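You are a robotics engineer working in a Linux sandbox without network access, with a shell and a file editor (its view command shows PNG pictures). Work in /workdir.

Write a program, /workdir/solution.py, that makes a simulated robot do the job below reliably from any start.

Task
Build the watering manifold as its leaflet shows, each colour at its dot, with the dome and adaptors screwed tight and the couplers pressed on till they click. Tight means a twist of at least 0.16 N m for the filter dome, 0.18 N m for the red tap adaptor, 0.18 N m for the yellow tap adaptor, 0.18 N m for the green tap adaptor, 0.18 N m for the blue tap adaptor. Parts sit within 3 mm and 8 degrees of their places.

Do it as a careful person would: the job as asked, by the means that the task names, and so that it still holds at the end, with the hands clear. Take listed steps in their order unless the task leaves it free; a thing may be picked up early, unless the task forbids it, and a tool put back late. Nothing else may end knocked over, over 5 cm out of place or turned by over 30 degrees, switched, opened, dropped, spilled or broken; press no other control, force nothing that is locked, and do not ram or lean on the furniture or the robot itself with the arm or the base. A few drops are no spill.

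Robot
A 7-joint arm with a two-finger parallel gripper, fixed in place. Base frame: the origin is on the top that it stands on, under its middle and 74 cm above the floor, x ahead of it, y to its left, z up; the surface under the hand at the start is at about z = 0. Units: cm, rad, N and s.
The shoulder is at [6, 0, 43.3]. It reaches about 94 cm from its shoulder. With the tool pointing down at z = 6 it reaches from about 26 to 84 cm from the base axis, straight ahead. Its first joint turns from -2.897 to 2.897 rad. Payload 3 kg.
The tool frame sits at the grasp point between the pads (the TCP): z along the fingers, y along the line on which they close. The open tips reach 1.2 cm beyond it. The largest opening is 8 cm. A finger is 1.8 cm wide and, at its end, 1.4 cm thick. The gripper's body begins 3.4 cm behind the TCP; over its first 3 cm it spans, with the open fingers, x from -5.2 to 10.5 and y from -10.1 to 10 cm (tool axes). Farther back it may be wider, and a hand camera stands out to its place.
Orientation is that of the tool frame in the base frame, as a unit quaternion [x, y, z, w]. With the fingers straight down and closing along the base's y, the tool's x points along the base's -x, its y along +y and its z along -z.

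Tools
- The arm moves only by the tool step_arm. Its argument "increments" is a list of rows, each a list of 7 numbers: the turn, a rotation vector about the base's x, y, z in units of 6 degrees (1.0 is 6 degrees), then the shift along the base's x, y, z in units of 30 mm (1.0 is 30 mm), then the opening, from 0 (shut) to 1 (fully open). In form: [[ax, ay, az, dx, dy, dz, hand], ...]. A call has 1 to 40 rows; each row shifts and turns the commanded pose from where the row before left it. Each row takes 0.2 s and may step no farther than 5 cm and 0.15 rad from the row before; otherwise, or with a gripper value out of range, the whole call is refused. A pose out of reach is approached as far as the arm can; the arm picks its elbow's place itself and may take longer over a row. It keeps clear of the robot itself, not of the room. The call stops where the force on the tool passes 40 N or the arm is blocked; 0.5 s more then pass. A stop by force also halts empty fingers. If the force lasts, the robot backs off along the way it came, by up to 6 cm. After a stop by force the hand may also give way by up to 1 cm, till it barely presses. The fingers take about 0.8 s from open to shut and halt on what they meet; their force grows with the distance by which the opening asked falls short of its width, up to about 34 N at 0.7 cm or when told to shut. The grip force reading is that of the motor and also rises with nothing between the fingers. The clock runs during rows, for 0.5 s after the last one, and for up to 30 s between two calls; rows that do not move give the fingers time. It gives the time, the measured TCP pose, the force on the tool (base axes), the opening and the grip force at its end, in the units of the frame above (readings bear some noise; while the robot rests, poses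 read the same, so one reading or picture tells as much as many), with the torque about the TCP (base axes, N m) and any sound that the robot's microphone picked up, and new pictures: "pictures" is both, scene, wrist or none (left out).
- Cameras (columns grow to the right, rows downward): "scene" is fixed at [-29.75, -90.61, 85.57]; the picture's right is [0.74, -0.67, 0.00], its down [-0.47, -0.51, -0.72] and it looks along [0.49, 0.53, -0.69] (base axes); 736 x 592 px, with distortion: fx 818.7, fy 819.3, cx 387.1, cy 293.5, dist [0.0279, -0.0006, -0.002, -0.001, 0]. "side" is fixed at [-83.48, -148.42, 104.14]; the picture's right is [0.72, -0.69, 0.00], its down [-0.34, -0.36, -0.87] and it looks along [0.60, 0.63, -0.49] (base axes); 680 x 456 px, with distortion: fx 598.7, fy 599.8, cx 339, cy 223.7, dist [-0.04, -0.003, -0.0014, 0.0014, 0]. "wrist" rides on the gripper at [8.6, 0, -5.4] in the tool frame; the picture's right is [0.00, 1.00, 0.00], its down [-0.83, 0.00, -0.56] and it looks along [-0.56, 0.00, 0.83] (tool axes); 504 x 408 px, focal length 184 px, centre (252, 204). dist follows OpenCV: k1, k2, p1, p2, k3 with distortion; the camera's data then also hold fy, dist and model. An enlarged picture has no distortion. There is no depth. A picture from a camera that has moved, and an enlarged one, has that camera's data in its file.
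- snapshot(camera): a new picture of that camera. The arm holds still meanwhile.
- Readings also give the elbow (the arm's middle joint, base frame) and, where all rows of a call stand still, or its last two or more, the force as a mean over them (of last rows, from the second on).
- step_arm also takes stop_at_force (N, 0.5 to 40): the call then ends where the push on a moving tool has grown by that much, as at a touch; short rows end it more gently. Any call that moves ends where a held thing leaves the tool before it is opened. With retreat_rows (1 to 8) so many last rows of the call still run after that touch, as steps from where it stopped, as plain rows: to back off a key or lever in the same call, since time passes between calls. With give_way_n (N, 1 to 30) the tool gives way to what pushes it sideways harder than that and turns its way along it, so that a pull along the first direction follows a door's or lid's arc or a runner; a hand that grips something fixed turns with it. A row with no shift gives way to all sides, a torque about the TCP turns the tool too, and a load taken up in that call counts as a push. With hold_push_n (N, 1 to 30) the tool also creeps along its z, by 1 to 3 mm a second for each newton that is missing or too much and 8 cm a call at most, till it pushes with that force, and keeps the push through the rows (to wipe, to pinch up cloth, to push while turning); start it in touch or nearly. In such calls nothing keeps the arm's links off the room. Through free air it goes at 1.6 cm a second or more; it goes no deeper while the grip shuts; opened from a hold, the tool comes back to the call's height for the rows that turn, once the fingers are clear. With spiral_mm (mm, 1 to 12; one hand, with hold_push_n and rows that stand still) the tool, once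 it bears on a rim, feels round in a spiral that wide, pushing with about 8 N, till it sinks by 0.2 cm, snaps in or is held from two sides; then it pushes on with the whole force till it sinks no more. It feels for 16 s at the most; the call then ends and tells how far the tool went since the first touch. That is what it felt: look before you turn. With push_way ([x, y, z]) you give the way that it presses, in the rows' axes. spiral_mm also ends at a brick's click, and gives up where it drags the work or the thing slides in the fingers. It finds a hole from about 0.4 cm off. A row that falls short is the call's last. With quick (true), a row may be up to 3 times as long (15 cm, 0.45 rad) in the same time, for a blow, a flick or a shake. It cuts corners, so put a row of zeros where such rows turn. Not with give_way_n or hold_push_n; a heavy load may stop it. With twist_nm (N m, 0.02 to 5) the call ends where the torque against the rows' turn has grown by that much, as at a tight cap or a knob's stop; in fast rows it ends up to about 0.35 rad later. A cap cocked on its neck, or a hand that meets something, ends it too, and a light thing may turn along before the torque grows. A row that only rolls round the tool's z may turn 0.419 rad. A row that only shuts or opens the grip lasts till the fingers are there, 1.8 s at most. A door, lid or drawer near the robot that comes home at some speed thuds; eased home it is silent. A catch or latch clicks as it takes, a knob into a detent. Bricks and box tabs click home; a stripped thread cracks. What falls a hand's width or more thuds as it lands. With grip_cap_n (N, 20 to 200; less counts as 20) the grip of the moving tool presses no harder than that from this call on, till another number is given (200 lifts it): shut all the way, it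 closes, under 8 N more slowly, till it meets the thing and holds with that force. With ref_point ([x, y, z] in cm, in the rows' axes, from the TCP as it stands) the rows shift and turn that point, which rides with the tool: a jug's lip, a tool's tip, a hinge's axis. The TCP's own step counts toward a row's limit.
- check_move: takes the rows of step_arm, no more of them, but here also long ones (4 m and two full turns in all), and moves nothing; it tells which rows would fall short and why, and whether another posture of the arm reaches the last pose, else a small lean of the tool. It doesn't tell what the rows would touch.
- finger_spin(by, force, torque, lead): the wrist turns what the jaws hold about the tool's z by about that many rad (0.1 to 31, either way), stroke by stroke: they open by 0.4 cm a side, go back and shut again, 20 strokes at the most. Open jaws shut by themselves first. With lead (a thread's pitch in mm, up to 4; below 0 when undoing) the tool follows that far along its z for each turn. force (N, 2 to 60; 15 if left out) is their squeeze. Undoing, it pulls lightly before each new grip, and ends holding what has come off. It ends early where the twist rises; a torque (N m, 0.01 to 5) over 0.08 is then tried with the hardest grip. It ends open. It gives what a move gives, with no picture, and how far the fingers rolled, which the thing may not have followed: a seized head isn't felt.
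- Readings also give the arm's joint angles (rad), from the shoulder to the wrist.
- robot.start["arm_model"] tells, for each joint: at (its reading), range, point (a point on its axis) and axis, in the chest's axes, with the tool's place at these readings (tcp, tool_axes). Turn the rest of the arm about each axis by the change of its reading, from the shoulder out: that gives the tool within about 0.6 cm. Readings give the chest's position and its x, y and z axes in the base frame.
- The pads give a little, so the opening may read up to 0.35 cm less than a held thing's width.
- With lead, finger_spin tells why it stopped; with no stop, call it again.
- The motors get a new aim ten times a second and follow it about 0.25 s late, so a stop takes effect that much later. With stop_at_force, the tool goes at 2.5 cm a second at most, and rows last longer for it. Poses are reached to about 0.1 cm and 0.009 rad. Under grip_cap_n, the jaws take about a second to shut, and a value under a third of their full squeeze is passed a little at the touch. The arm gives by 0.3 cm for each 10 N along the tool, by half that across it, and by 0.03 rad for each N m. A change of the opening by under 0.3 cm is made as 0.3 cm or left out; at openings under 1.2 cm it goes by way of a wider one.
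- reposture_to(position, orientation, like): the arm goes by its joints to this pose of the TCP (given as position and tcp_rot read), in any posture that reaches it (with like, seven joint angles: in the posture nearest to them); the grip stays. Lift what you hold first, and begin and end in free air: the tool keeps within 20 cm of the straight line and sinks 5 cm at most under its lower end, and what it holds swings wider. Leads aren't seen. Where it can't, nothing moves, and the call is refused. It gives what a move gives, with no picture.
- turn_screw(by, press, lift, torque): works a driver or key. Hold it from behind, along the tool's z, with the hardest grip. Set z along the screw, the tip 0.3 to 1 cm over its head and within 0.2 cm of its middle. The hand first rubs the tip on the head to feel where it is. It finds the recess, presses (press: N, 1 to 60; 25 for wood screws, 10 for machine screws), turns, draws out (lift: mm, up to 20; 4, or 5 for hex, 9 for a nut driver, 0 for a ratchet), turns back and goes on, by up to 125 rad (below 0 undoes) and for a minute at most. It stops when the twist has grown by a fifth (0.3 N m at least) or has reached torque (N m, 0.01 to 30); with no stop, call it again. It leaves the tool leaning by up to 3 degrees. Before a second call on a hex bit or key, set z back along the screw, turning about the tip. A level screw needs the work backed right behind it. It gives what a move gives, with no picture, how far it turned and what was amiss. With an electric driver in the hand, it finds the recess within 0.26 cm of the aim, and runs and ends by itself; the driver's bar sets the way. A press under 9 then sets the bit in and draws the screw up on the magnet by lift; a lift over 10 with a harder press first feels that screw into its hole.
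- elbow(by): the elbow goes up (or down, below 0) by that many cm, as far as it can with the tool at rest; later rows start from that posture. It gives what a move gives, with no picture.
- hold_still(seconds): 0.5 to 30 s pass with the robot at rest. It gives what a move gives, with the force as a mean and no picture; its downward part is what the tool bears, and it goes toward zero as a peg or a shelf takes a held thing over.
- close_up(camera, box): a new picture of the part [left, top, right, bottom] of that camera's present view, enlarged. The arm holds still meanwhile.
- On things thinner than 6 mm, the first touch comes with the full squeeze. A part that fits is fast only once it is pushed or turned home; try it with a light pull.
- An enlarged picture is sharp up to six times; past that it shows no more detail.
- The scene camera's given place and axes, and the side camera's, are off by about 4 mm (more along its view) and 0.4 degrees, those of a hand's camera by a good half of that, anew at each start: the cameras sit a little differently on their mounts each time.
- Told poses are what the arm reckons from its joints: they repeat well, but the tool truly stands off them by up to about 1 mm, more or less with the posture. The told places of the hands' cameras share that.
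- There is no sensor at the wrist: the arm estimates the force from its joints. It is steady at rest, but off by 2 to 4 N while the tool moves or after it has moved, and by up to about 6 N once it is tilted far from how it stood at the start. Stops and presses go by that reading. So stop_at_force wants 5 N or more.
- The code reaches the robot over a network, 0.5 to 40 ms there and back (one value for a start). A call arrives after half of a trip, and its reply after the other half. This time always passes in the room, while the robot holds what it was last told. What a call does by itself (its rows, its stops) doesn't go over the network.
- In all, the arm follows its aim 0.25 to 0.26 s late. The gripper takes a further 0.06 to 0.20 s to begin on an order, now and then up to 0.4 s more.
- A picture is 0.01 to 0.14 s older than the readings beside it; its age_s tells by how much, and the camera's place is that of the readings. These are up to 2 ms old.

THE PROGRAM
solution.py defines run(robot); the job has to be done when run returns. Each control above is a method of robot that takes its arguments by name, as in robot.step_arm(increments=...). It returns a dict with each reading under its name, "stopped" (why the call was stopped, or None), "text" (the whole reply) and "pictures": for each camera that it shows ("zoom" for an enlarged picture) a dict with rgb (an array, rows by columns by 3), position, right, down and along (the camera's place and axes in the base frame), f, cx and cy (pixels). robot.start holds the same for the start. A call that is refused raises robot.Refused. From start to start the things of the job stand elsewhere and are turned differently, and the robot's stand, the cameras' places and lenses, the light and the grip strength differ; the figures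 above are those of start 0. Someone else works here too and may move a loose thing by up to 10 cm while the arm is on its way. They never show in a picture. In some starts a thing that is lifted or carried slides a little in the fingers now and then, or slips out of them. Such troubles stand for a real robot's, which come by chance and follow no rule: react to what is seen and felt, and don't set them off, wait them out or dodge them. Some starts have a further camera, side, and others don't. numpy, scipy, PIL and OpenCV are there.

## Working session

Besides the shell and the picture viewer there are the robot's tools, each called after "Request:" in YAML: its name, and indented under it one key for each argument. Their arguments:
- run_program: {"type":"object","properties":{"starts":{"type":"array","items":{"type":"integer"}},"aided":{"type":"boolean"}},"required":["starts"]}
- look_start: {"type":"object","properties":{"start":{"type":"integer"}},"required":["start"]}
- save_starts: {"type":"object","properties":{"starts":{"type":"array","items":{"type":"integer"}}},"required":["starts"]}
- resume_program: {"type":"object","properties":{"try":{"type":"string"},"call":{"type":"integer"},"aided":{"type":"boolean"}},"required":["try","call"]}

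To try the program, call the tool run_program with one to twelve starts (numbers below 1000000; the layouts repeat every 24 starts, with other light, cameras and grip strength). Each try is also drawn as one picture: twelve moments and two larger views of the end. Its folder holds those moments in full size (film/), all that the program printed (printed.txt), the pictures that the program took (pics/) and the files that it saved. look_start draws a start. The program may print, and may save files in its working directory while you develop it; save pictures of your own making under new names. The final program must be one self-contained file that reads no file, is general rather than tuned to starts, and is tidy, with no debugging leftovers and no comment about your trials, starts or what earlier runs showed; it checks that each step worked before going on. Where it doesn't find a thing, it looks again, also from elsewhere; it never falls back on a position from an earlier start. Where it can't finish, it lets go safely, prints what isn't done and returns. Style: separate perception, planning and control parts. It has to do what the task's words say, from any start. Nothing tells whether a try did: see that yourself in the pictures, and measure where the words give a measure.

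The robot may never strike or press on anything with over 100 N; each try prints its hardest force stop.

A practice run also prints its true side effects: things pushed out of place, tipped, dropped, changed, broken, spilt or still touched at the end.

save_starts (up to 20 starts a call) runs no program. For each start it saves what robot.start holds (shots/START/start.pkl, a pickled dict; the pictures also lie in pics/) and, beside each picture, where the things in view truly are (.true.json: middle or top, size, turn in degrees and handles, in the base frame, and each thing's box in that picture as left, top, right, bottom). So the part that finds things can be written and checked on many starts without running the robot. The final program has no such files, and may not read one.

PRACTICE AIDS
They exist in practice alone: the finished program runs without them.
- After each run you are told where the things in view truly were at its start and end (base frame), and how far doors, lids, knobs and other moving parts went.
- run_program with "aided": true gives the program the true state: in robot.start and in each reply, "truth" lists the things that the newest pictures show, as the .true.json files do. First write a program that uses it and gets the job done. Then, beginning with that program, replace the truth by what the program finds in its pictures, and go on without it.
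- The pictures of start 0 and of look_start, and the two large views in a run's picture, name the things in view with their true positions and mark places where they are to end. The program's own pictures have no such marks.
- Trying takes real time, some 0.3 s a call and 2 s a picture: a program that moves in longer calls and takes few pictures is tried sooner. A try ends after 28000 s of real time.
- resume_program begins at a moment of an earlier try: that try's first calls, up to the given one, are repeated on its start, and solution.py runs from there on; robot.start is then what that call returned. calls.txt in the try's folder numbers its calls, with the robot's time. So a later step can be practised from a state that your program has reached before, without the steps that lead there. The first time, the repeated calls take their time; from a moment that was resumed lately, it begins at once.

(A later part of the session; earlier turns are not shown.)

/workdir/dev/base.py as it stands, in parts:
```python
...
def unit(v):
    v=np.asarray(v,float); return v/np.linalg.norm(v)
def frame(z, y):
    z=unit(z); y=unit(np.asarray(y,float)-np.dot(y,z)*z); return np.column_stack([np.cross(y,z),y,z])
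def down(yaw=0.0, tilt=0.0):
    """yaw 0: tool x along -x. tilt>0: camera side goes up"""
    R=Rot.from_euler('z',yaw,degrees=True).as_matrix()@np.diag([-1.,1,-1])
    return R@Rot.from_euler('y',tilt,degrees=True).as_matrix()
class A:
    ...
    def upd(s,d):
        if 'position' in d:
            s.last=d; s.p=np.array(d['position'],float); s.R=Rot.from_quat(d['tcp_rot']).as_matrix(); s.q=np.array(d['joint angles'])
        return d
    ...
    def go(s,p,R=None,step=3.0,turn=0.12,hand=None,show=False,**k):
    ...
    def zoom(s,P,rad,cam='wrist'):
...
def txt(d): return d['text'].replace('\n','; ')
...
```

View /workdir/dev/m1.png

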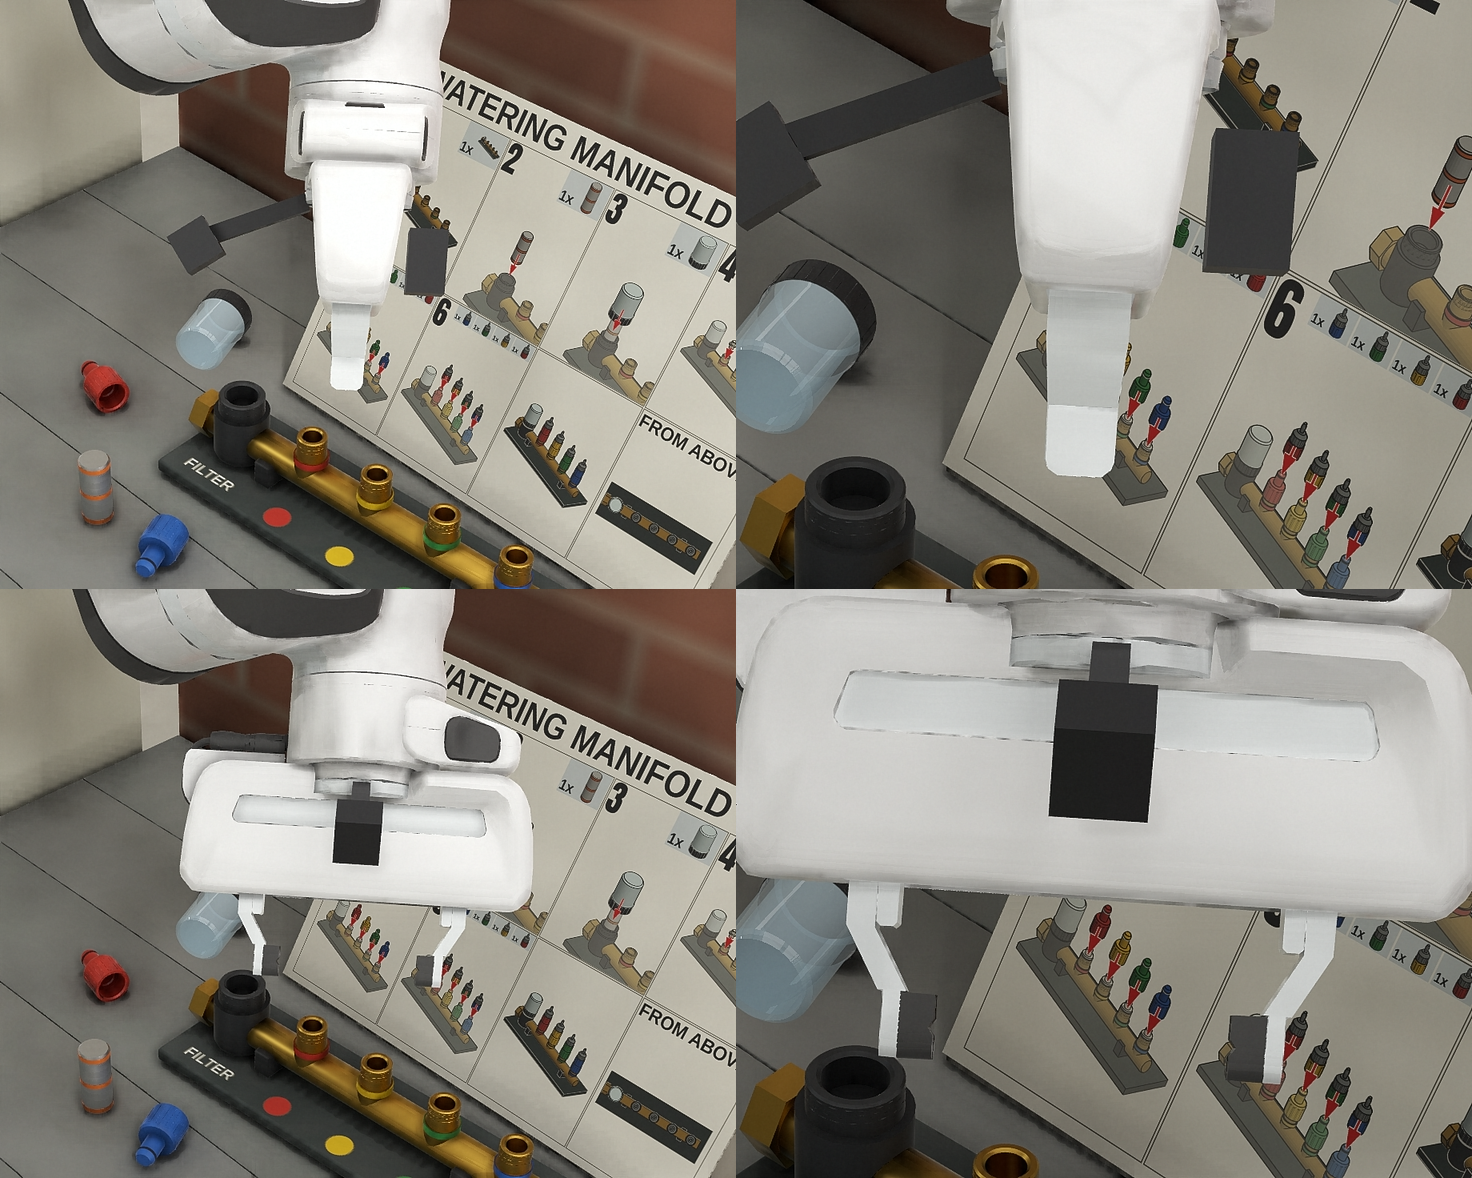

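View /workdir/dev/m2.png

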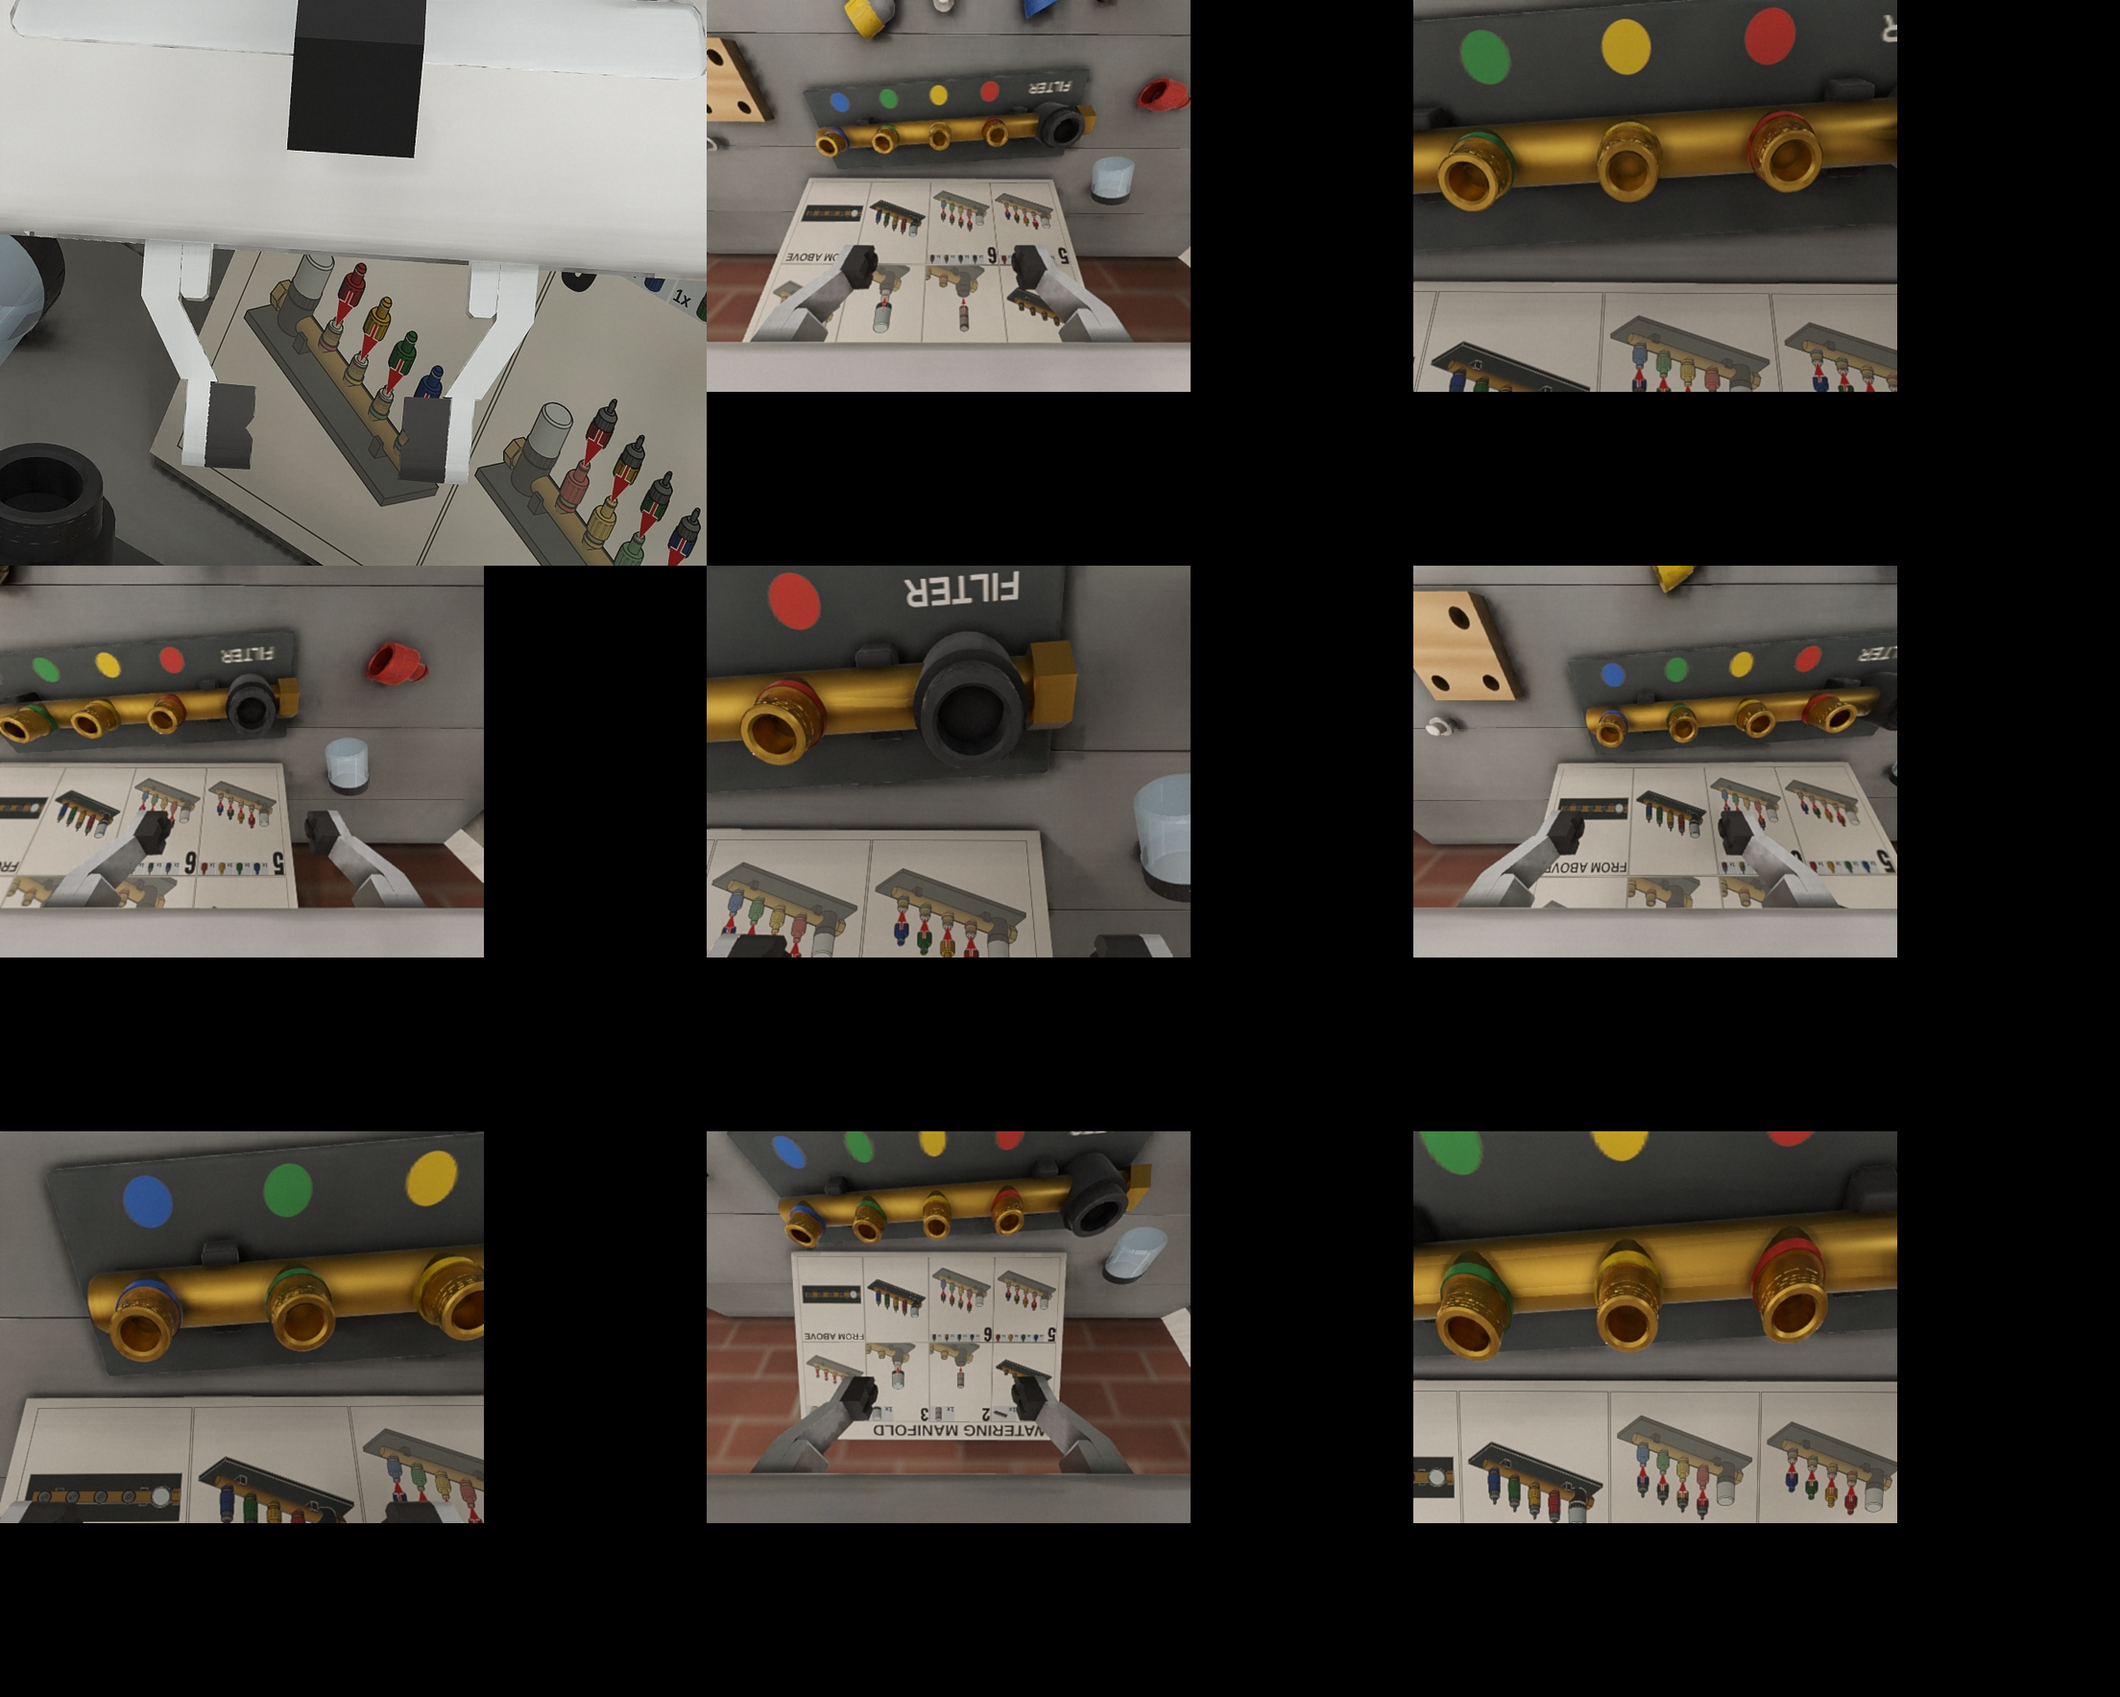

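```bash
cd /workdir; cat > dev/pic.py <<'EOF'
import json, numpy as np, cv2
from PIL import Image
def load(path):
    d=json.load(open(path.replace('.png','.json'))); d['rgb']=np.array(Image.open(path).convert('RGB'))
    for k in ('position','right','down','along'): d[k]=np.array(d[k],float)
    return d
def proj(d,P):
    v=(np.asarray(P,float)-d['position'])@np.column_stack([d['right'],d['down'],d['along']])
    x=v[...,0]/v[...,2]; y=v[...,1]/v[...,2]
    if 'dist' in d:
        k1,k2,p1,p2,k3=d['dist']; r2=x*x+y*y; s=1+k1*r2+k2*r2*r2+k3*r2**3
        x,y=x*s+2*p1*x*y+p2*(r2+2*x*x), y*s+p1*(r2+2*y*y)+2*p2*x*y
    return np.stack([d['cx']+d['f']*x,d['cy']+d.get('fy',d['f'])*y],-1)
def ray(d,uv):
    uv=np.asarray(uv,float)
    x=(uv[...,0]-d['cx'])/d['f']; y=(uv[...,1]-d['cy'])/d.get('fy',d['f'])
    return x[...,None]*d['right']+y[...,None]*d['down']+d['along']
def hit(d,uv,z=0):
    r=ray(d,uv); return d['position']+r*((z-d['position'][2])/r[...,2])[...,None]
def rectify(d,O,U,V,ur,vr,s=30,grid=1):
    u=np.arange(ur[0],ur[1],1/s); v=np.arange(vr[0],vr[1],1/s)
    P=np.asarray(O)+u[None,:,None]*np.asarray(U)+v[:,None,None]*np.asarray(V)
    m=proj(d,P).astype(np.float32)
    im=cv2.remap(d['rgb'],m[...,0]-.5,m[...,1]-.5,cv2.INTER_LINEAR)
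    if grid:
        ov=im.copy()
        for a in range(int(np.ceil(ur[0])),int(ur[1])+1):
            if a%grid==0:
                x=int(round((a-ur[0])*s)); cv2.line(ov,(x,0),(x,9999),(0,255,255) if a%(5*grid) else (255,0,0),1); cv2.putText(im,str(a),(x+2,12),0,.4,(255,255,0));cv2.putText(ov,str(a),(x+2,12),0,.4,(255,255,0))
        for a in range(int(np.ceil(vr[0])),int(vr[1])+1):
            if a%grid==0:
                x=int(round((a-vr[0])*s)); cv2.line(ov,(0,x),(9999,x),(0,255,255) if a%(5*grid) else (255,0,0),1); cv2.putText(im,str(a),(2,x-2),0,.4,(255,255,0));cv2.putText(ov,str(a),(2,x-2),0,.4,(255,255,0))
        im=cv2.addWeighted(im,.6,ov,.4,0)
    return im
EOF
cd dev; python3 - <<'EOF'
from pic import *; from base import *
D='../runs/004_start0/pics/'
cam=load(D+'000_scene.png'); P=np.array([25,-42,30.]); v=unit(P-cam['position']); dn=unit(np.array([0,0,-1.])+v*v[2])
R1=frame(dn,v); R2=Rot.from_quat([-0.335, 0.886, -0.111, -0.302]).as_matrix(); P2=np.array([24.91,-42.11,29.99])
a=rectify(load(D+'004_zoom.png'),P,R1[:,0],R1[:,2],(-9,17),(-27,3),28)
b=rectify(load(D+'008_zoom.png'),P2,R2[:,1],R2[:,2],(-13,17),(-27,3),28)
Image.fromarray(np.hstack([a,b])).save('m1.png')
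EOF
```

```text
(no output)
```

View /workdir/dev/m1.png

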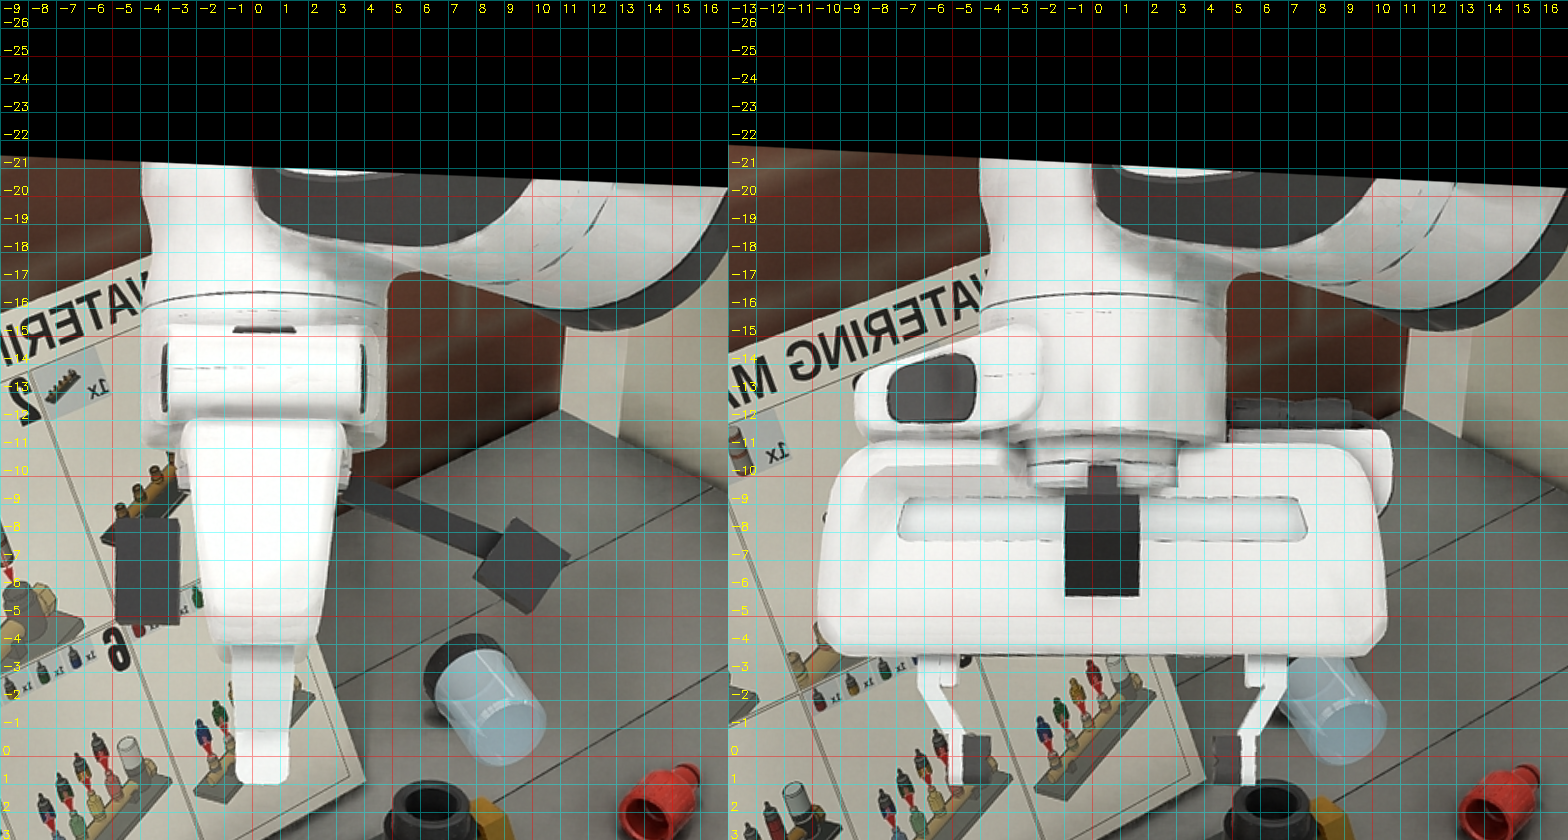

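```bash
cd /workdir/dev; python3 - <<'EOF'
from pic import *
ims=[]
for s,cam in [(0,'side'),(9,'scene')]:
    d=load(f'../shots/{s}/pics/000_{cam}.png')
    ims.append(rectify(d,[0,0,0],[0,-1,0],[-1,0,0],(-40,115),(-85,30),5,grid=5))
a=np.hstack(ims)
ims=[]
for s,cam in [(4,'scene'),(3,'scene'),(1,'scene')]:
    d=load(f'../shots/{s}/pics/000_{cam}.png')
    ims.append(rectify(d,[0,0,10],[0,-1,0],[-1,0,0],(-25,25),(-25,35),10,grid=1))
b=np.hstack(ims)
b=np.pad(b,((0,0),(0,a.shape[1]-b.shape[1]),(0,0)))
Image.fromarray(np.vstack([a,b])).save('m1.png')
EOF
```

```text
(no output)
```

View /workdir/dev/m1.png

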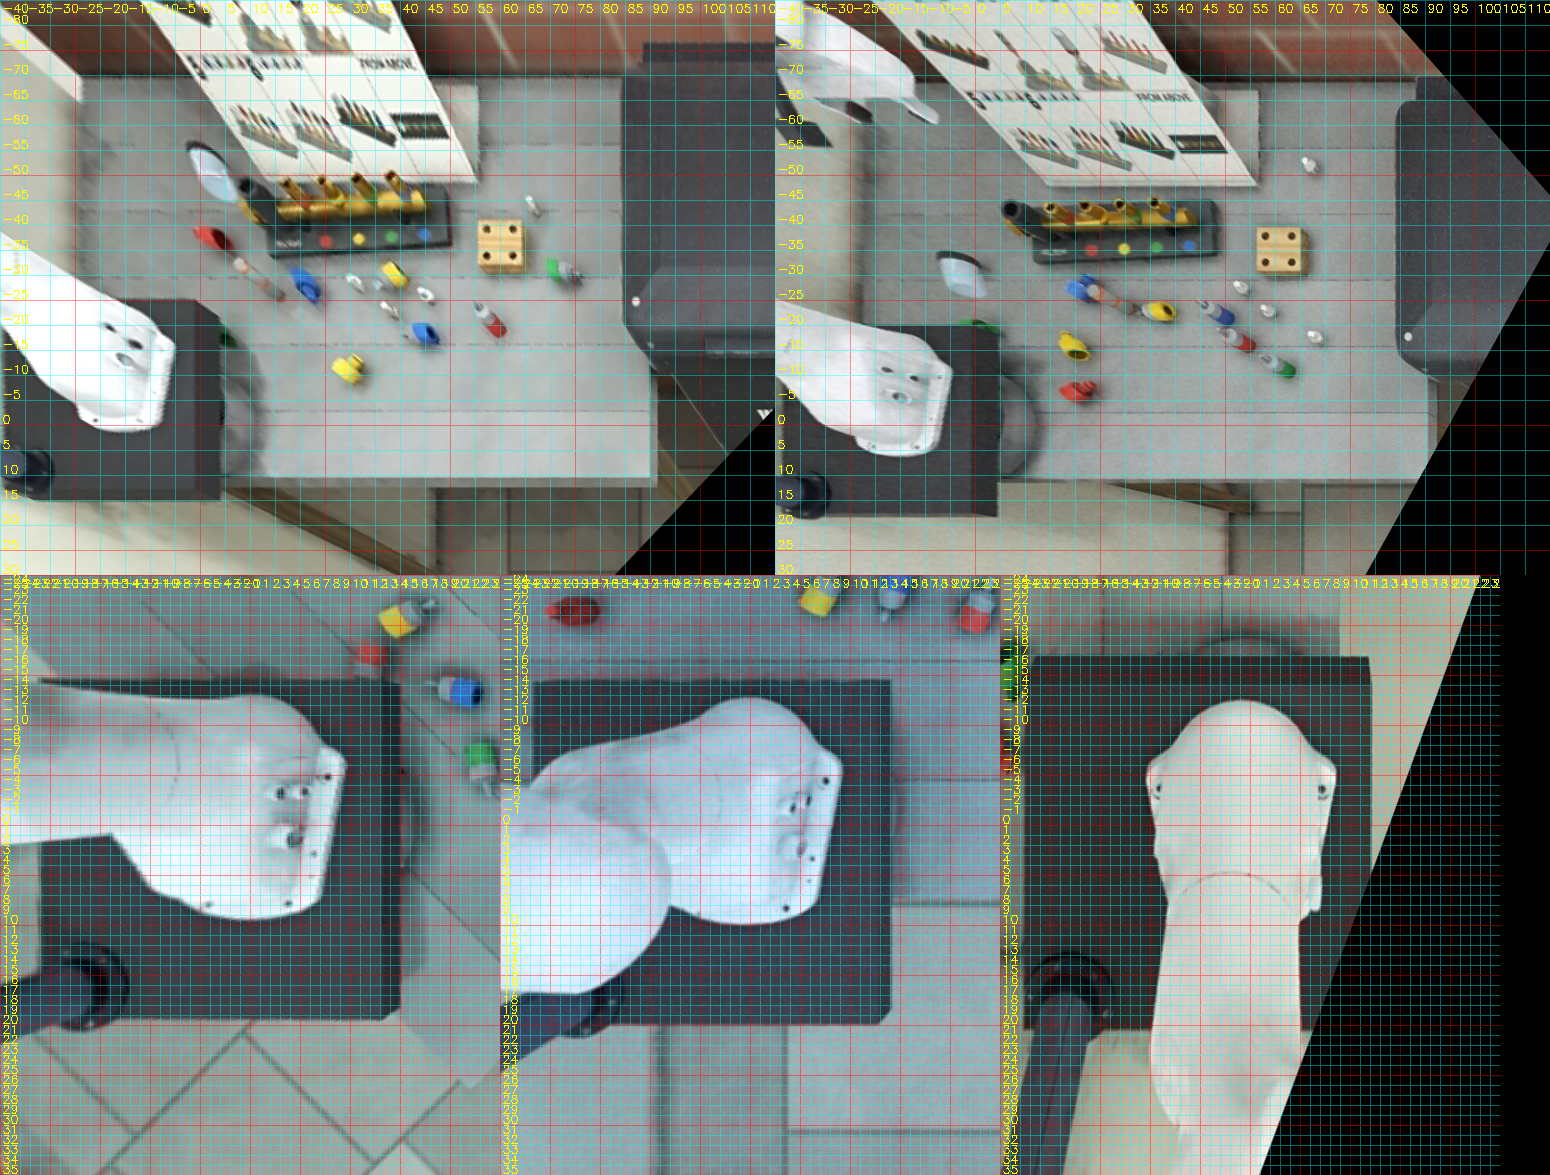

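```bash
cd /workdir; cat > dev/e2.py <<'EOF'
def run(robot):
    a=A(robot)
    log=[]
    def look(P,yaw,tilt,dist,off,rad,tag):
        R=down(yaw,tilt)
        d=R@np.array([-np.sin(np.radians(off)),0,np.cos(np.radians(off))])
        c=np.asarray(P,float)-d*dist
        p=c-R@np.array([8.63,0,-5.48])
        hi=max(p[2],a.p[2],16)
        if a.p[2]<hi-1: a.go([a.p[0],a.p[1],hi])
        a.go([p[0],p[1],hi],R)
        if p[2]<hi: a.go(p,R)
        r=a.zoom(P,rad)
        log.append((tag,r['pictures']['zoom'],{k:v for k,v in a.last.items() if k not in('pictures','truth')}))
        print(tag,a.p,a.q)
    M=np.array([38,-35,2.])
    for yaw,dist,off in [(0,24,10),(70,24,10),(-70,24,10),(-140,26,10),(0,34,25),(0,20,0)]:
        look(M,yaw,0,dist,off,12,'M')
    look([41,-26,5],0,0,18,25,5,'M1')
    look([40,-21,5],0,0,18,25,5,'M2')
    look([40,-21,5],0,-15,20,35,5,'M3')
    look([47.3,-5.7,2.4],0,0,16,5,4.5,'dome')
    look([35.7,-3.8,1.6],0,0,15,5,3.5,'adaptor')
    look([27.5,-39,1.5],-60,0,16,5,4,'coupler')
    look([10.1,-31.7,1.6],-60,0,16,5,3.5,'adaptor')
    look([16.7,-44.6,1.5],-60,0,16,5,4,'coupler')
    look([42,-67.6,1.3],-60,-15,17,35,2,'insert')
    look([42,-67.6,1.3],-60,0,13,5,2,'insert')
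    look([19,-59.6,3],-70,-15,19,35,4,'coupler_up')
    look([25.7,-15.6,3],-120,-15,19,35,4,'screen')
    a.go([35,-25,22],down(0))
    for k in range(3):
        d=a.upd(robot.hold_still(seconds=0.5)); print('hold',a.p,d['tcp_rot'],d['force'])
    for dx in [0,0,0.03,0.03,0.03,0.03,-0.03,-0.03,-0.03,-0.03,0.2,-0.2]:
        d=a.upd(robot.step_arm(increments=[[0,0,0,dx/3,0,0,1]])); print(dx,a.p,d['tcp_rot'],d['force'],d['time_s'])
    for like in ([0.2,0.2,-1.0,2.6,0.5,0.4,-1.0],[-1.2,0.2,0.6,2.6,-0.5,0.4,0]):
        d=a.upd(robot.reposture_to(position=[40,-25,22],orientation=[0,1,0,0],like=like)); print(txt(d))
    pickle.dump(log,open('log.pkl','wb'))
EOF
cat dev/base.py dev/e2.py > solution.py
```

```text
(no output)
```

Request:
run_program:
  starts: [0]
  aided: true

```text
start 0: the program ran to its end; ended at 92 s after 80 calls; force stops 0; side effects: none; picture: runs/005_start0/film.png
truly, at the start (base frame, cm): watering manifold middle [39.4, -32.4, 3.8], turned -86.0 degrees; filter screen middle [25.7, -15.6, 3.0], turned 25.0 degrees; flow insert middle [26.9, -32.4, 1.3], turned 58.0 degrees; flow insert middle [21.5, -39.1, 1.3], turned 56.0 degrees; flow insert middle [24.3, -46.5, 1.3], turned 107.0 degrees; flow insert middle [42.0, -67.6, 1.3], turned -173.0 degrees; filter dome middle [47.3, -5.7, 2.4], turned -158.0 degrees; red tap adaptor middle [35.7, -3.8, 1.6], turned 82.0 degrees; red hose coupler middle [19.0, -59.6, 3.0], turned 155.0 degrees; yellow tap adaptor middle [10.1, -31.7, 1.6], turned -35.0 degrees; yellow hose coupler middle [27.5, -39.0, 1.5], turned 120.0 degrees; green tap adaptor middle [17.9, -5.1, 1.6], turned 34.0 degrees; green hose coupler middle [28.8, -74.2, 1.5], turned -102.0 degrees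; blue tap adaptor middle [25.5, -23.2, 1.6], turned -151.0 degrees; blue hose coupler middle [16.7, -44.6, 1.5], turned 91.0 degrees; leaflet middle [57.9, -34.8, 13.3], turned -90.0 degrees
truly, at the end (base frame, cm): watering manifold middle [39.4, -32.4, 3.8], turned -86.0 degrees; filter screen middle [25.7, -15.6, 3.0], turned 25.0 degrees; flow insert middle [26.9, -32.4, 1.3], turned 58.0 degrees; flow insert middle [21.5, -39.1, 1.3], turned 56.0 degrees; flow insert middle [24.3, -46.5, 1.3], turned 107.0 degrees; flow insert middle [42.0, -67.6, 1.3], turned -173.0 degrees; filter dome middle [47.3, -5.7, 2.4], turned -158.0 degrees; red tap adaptor middle [35.7, -3.8, 1.6], turned 82.0 degrees; red hose coupler middle [19.0, -59.6, 3.0], turned 155.0 degrees; yellow tap adaptor middle [10.1, -31.7, 1.6], turned -35.0 degrees; yellow hose coupler middle [27.5, -39.0, 1.5], turned 120.0 degrees; green tap adaptor middle [17.9, -5.1, 1.6], turned 34.0 degrees; green hose coupler middle [28.8, -74.2, 1.5], turned -102.0 degrees; blue tap adaptor middle [25.5, -23.2, 1.6], turned -151.0 degrees; blue hose coupler middle [16.7, -44.6, 1.5], turned 91.0 degrees; leaflet middle [57.9, -34.8, 13.3], turned -90.0 degrees
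me_s: 71.8; position: [34.7, -24.75, 21.65]; tcp_rot: [0.03, 1.0, -0.008, 0.004]; force: [-0.3, 1.6, -0.1]; wrist_torque: [-0.13, 0.04, -0.07]; width: 8.0; grasp_force: 0.1; joint angles: [-1.047, 0.37, 0.417, 2.229, 2.854, -0.574, -3.498]; elbow: [18.1, -14.29, 69.99]; out of reach, approached as far as the arm can: row 18 (row 18: joint 5, 6 at its end (1 is at the shoulder); short by 0.7 cm and 0.052 rad); joints allow a turn about the tool's z of: [5.411, -0.175]; chest position: [-0.0, 0.03, 43.3]; chest axes: [[1.0, 0.0, 0.0], [0.0, 1.0, 0.0], [0.0, 0.0, 1.0]]
hold [ 34.69 -24.73  21.64] [0.03, 0.999, -0.008, 0.004] [-0.5, 1.5, -0.4]
hold [ 34.69 -24.73  21.64] [0.03, 0.999, -0.008, 0.004] [-0.3, 1.3, -0.4]
hold [ 34.69 -24.73  21.64] [0.03, 0.999, -0.008, 0.004] [-0.4, 1.3, -0.3]
0 [ 34.69 -24.73  21.64] [0.03, 0.999, -0.008, 0.004] [-0.4, 1.3, -0.2] 75.5
0 [ 34.69 -24.73  21.64] [0.03, 0.999, -0.008, 0.004] [-0.5, 1.3, -0.3] 76.2
0.03 [ 34.77 -24.68  21.63] [0.03, 0.999, -0.008, 0.004] [-0.7, 1.2, -0.2] 77.0
0.03 [ 34.77 -24.69  21.63] [0.03, 0.999, -0.008, 0.004] [-0.6, 1.2, -0.3] 77.7
0.03 [ 34.77 -24.69  21.63] [0.03, 0.999, -0.008, 0.004] [-0.7, 1.3, -0.3] 78.4
0.03 [ 34.77 -24.69  21.63] [0.03, 0.999, -0.008, 0.004] [-0.5, 1.2, -0.3] 79.1
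-0.03 [ 34.77 -24.69  21.63] [0.03, 0.999, -0.008, 0.004] [-0.7, 1.3, -0.2] 79.9
-0.03 [ 34.77 -24.69  21.63] [0.03, 0.999, -0.008, 0.004] [-0.6, 1.2, -0.5] 80.6
-0.03 [ 34.77 -24.69  21.63] [0.03, 0.999, -0.008, 0.004] [-0.7, 1.3, -0.1] 81.3
-0.03 [ 34.77 -24.69  21.63] [0.03, 0.999, -0.008, 0.004] [-0.5, 1.3, -0.2] 82.0
0.2 [ 34.89 -24.63  21.63] [0.03, 0.999, -0.008, 0.004] [-0.7, 1.3, -0.4] 82.7
-0.2 [ 34.66 -24.66  21.61] [0.03, 0.999, -0.008, 0.005] [-0.7, 0.9, -0.6] 83.5
time_s: 87.8; position: [40.04, -25.0, 21.97]; tcp_rot: [-0.002, 1.0, -0.001, 0.002]; force: [-0.8, -0.2, -0.7]; wrist_torque: [-0.03, -0.17, 0.0]; width: 8.0; grasp_force: 0.0; joint angles: [0.414, 0.119, -1.004, 2.656, 0.243, 0.429, -0.813]; elbow: [16.2, -3.11, 74.17]; chest position: [-0.0, 0.03, 43.3]; chest axes: [[1.0, 0.0, 0.0], [0.0, 1.0, 0.0], [0.0, 0.0, 1.0]]
time_s: 91.8; position: [40.04, -25.03, 22.0]; tcp_rot: [0.0, 1.0, 0.002, -0.001]; force: [-0.8, 0.9, 0.6]; wrist_torque: [-0.17, 0.01, -0.05]; width: 8.0; grasp_force: 0.1; joint angles: [-1.557, 0.101, 0.89, 2.651, -0.182, 0.436, -0.504]; elbow: [12.51, -8.29, 74.22]; chest position: [-0.0, 0.03, 43.3]; chest axes: [[1.0, 0.0, 0.0], [0.0, 1.0, 0.0], [0.0, 0.0, 1.0]]
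```

```bash
cd /workdir; D=$(ls -d runs/* | tail -1); echo $D; ls $D; cut -c1-420 $D/printed.txt
```

```text
runs/005_start0
calls.txt
film
film.png
log.pkl
pics
printed.txt
solution.py
M [ 42.57 -35.01  20.24] [-0.625  0.291 -0.129  2.375  0.08   0.478 -0.82 ]
M [ 39.49 -30.78  20.18] [-0.799  0.185  0.052  2.548 -0.028  0.41  -1.941]
M [ 39.56 -39.2   20.25] [-0.494  0.328 -0.347  2.34   0.237  0.497  0.187]
go [ 39.56  -39.2    22.125] err 0.16 cm 0.3 deg | time_s: 12.8; position: [39.44, -39.17, 22.02]; tcp_rot: [0.572, 0.82, 0.001, 0.0]; force: [-0.6, 1.5, 0.0]; wrist_torque: [-0.07, -0.02, -0.1]; width: 8.0; grasp_force: 0.0; joint angles: [-0.478, 0.283, -0.37, 2.344, 0.201, 0.541, 0.213]; elbow: [18.99, -10.1, 71.49]; joints allow a turn about the tool's z of: [2.443, -4.712]; chest position: [-0.0, 0.03, 43.3]; ch
M [ 34.91 -37.65  22.21] [-0.281  0.209 -0.604  2.482  0.253  0.497  1.346]
go [ 32.261 -35.     27.334] err 0.17 cm 0.3 deg | time_s: 21.2; position: [32.38, -35.12, 27.3]; tcp_rot: [-0.001, 1.0, 0.002, 0.0]; force: [-0.2, 0.1, -0.8]; wrist_torque: [0.04, -0.11, 0.02]; width: 8.0; grasp_force: 0.0; joint angles: [-0.271, -0.056, -0.665, 2.592, -0.058, 0.597, -0.888]; elbow: [9.2, -6.21, 75.19]; joints allow a turn about the tool's z of: [2.967, -2.793]; chest position: [-0.0, 0.03, 43.3]; c
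M [ 32.38 -35.12  27.3 ] [-0.271 -0.056 -0.665  2.592 -0.058  0.597 -0.888]
M [ 46.58 -35.04  16.55] [-0.291  0.478 -0.384  2.246  0.387  0.476 -0.981]
M1 [ 42.04 -25.99  15.85] [-0.192  0.321 -0.361  2.552  0.396  0.309 -0.911]
M2 [ 41.06 -20.99  15.89] [-0.093  0.258 -0.367  2.669  0.363  0.248 -0.805]
M3 [ 34.47 -20.95  14.74] [-0.803  0.264  0.333  2.669  1.838  0.033 -2.32 ]
dome [54.61 -5.66 12.84] [ 0.199  0.478 -0.251  2.386  0.4    0.305 -0.414]
adaptor [42.99 -3.79 10.99] [ 0.099  0.375 -0.082  2.716  0.52   0.068 -0.492]
coupler [ 31.18 -45.22  11.89] [-0.459  0.625 -0.517  2.246  0.742  0.442 -0.539]
adaptor [ 13.66 -37.99  12.07] [-0.744  0.41  -0.433  2.637  0.918  0.211 -1.005]
coupler [ 20.34 -50.82  11.98] [-0.693  0.644 -0.524  2.213  0.752  0.459 -0.768]
go [ 40.366 -64.769  16.   ] err 0.17 cm 0.3 deg | time_s: 53.0; position: [40.34, -64.88, 16.12]; tcp_rot: [0.494, 0.86, -0.065, 0.111]; force: [-2.1, 0.7, -1.3]; wrist_torque: [-0.1, -0.12, 0.09]; width: 8.0; grasp_force: 0.0; joint angles: [-0.654, 0.925, -0.49, 1.58, 0.728, 0.543, -0.471]; elbow: [27.19, -21.1, 56.5]; joints allow a turn about the tool's z of: [2.618, -4.014]; chest position: [-0.0, 0.03, 43.3]; 
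insert [ 40.37 -64.76   9.13] [-0.71   1.063 -0.412  1.504  0.773  0.454 -0.496]
go [ 45.748 -74.093  16.   ] err 2.54 cm 3.4 deg | time_s: 57.1; position: [44.48, -71.89, 16.07]; tcp_rot: [0.5, 0.866, -0.014, 0.026]; force: [-1.3, 0.3, -0.2]; wrist_torque: [-0.04, -0.09, 0.03]; width: 8.0; grasp_force: 0.1; joint angles: [-0.953, 1.463, -0.517, 0.435, 0.543, 1.244, -0.126]; elbow: [21.3, -28.61, 39.61]; out of reach, approached as far as the arm can: row 4 (row 4: the arm is stretched; short by 
go [ 45.748 -74.093   8.771] err 7.54 cm 3.4 deg | time_s: 58.0; position: [44.49, -71.89, 15.87]; tcp_rot: [0.501, 0.865, -0.015, 0.026]; force: [-1.4, 0.2, -0.4]; wrist_torque: [-0.1, -0.1, 0.12]; width: 8.0; grasp_force: 0.1; joint angles: [-0.953, 1.47, -0.518, 0.428, 0.545, 1.243, -0.12]; elbow: [21.3, -28.59, 39.41]; out of reach, approached as far as the arm can: row 1 (row 1: the arm is stretched; short by 2.
insert [ 44.49 -71.89  15.87] [-0.953  1.47  -0.518  0.428  0.545  1.243 -0.12 ]
coupler_up [ 17.34 -55.12  12.09] [-1.072  0.625 -0.18   2.194  0.965  0.12  -0.929]
screen [ 28.1  -11.4   12.13] [-0.021  0.431  0.056  2.742  1.974 -0.264  0.152]
go [ 35 -25  22] err 0.52 cm 3.6 deg | time_s: 71.8; position: [34.7, -24.75, 21.65]; tcp_rot: [0.03, 1.0, -0.008, 0.004]; force: [-0.3, 1.6, -0.1]; wrist_torque: [-0.13, 0.04, -0.07]; width: 8.0; grasp_force: 0.1; joint angles: [-1.047, 0.37, 0.417, 2.229, 2.854, -0.574, -3.498]; elbow: [18.1, -14.29, 69.99]; out of reach, approached as far as the arm can: row 18 (row 18: joint 5, 6 at its end (1 is at the shoulder)
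hold [ 34.69 -24.73  21.64] [0.03, 0.999, -0.008, 0.004] [-0.5, 1.5, -0.4]
hold [ 34.69 -24.73  21.64] [0.03, 0.999, -0.008, 0.004] [-0.3, 1.3, -0.4]
hold [ 34.69 -24.73  21.64] [0.03, 0.999, -0.008, 0.004] [-0.4, 1.3, -0.3]
0 [ 34.69 -24.73  21.64] [0.03, 0.999, -0.008, 0.004] [-0.4, 1.3, -0.2] 75.5
0 [ 34.69 -24.73  21.64] [0.03, 0.999, -0.008, 0.004] [-0.5, 1.3, -0.3] 76.2
0.03 [ 34.77 -24.68  21.63] [0.03, 0.999, -0.008, 0.004] [-0.7, 1.2, -0.2] 77.0
0.03 [ 34.77 -24.69  21.63] [0.03, 0.999, -0.008, 0.004] [-0.6, 1.2, -0.3] 77.7
0.03 [ 34.77 -24.69  21.63] [0.03, 0.999, -0.008, 0.004] [-0.7, 1.3, -0.3] 78.4
0.03 [ 34.77 -24.69  21.63] [0.03, 0.999, -0.008, 0.004] [-0.5, 1.2, -0.3] 79.1
-0.03 [ 34.77 -24.69  21.63] [0.03, 0.999, -0.008, 0.004] [-0.7, 1.3, -0.2] 79.9
-0.03 [ 34.77 -24.69  21.63] [0.03, 0.999, -0.008, 0.004] [-0.6, 1.2, -0.5] 80.6
-0.03 [ 34.77 -24.69  21.63] [0.03, 0.999, -0.008, 0.004] [-0.7, 1.3, -0.1] 81.3
-0.03 [ 34.77 -24.69  21.63] [0.03, 0.999, -0.008, 0.004] [-0.5, 1.3, -0.2] 82.0
0.2 [ 34.89 -24.63  21.63] [0.03, 0.999, -0.008, 0.004] [-0.7, 1.3, -0.4] 82.7
-0.2 [ 34.66 -24.66  21.61] [0.03, 0.999, -0.008, 0.005] [-0.7, 0.9, -0.6] 83.5
time_s: 87.8; position: [40.04, -25.0, 21.97]; tcp_rot: [-0.002, 1.0, -0.001, 0.002]; force: [-0.8, -0.2, -0.7]; wrist_torque: [-0.03, -0.17, 0.0]; width: 8.0; grasp_force: 0.0; joint angles: [0.414, 0.119, -1.004, 2.656, 0.243, 0.429, -0.813]; elbow: [16.2, -3.11, 74.17]; chest position: [-0.0, 0.03, 43.3]; chest axes: [[1.0, 0.0, 0.0], [0.0, 1.0, 0.0], [0.0, 0.0, 1.0]]
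time_s: 91.8; position: [40.04, -25.03, 22.0]; tcp_rot: [0.0, 1.0, 0.002, -0.001]; force: [-0.8, 0.9, 0.6]; wrist_torque: [-0.17, 0.01, -0.05]; width: 8.0; grasp_force: 0.1; joint angles: [-1.557, 0.101, 0.89, 2.651, -0.182, 0.436, -0.504]; elbow: [12.51, -8.29, 74.22]; chest position: [-0.0, 0.03, 43.3]; chest axes: [[1.0, 0.0, 0.0], [0.0, 1.0, 0.0], [0.0, 0.0, 1.0]]
```

```bash
cd /workdir/dev; python3 - <<'EOF'
from pic import *; from base import *
L=pickle.load(open('../runs/005_start0/log.pkl','rb'))
tags=[l[0] for l in L]
def ax(y): y=np.radians(y); return np.array([np.cos(y),np.sin(y),0])
out=[]
for i,c,y in [(9,[47.3,-5.7,2.4],-158),(10,[35.7,-3.8,1.6],82),(11,[27.5,-39,1.5],120),(12,[10.1,-31.7,1.6],-35)]:
    out.append(rectify(L[i][1],c,np.cross([0,0,1],ax(y)),-ax(y),(-3,3),(-4,4),65,grid=1))
a=np.hstack(out)
b=np.hstack([cv2.resize(L[i][1]['rgb'],(390,316)) for i in (14,16,17,8)])
Image.fromarray(np.vstack([a,b])).save('m1.png')
EOF
```

```text
(no output)
```

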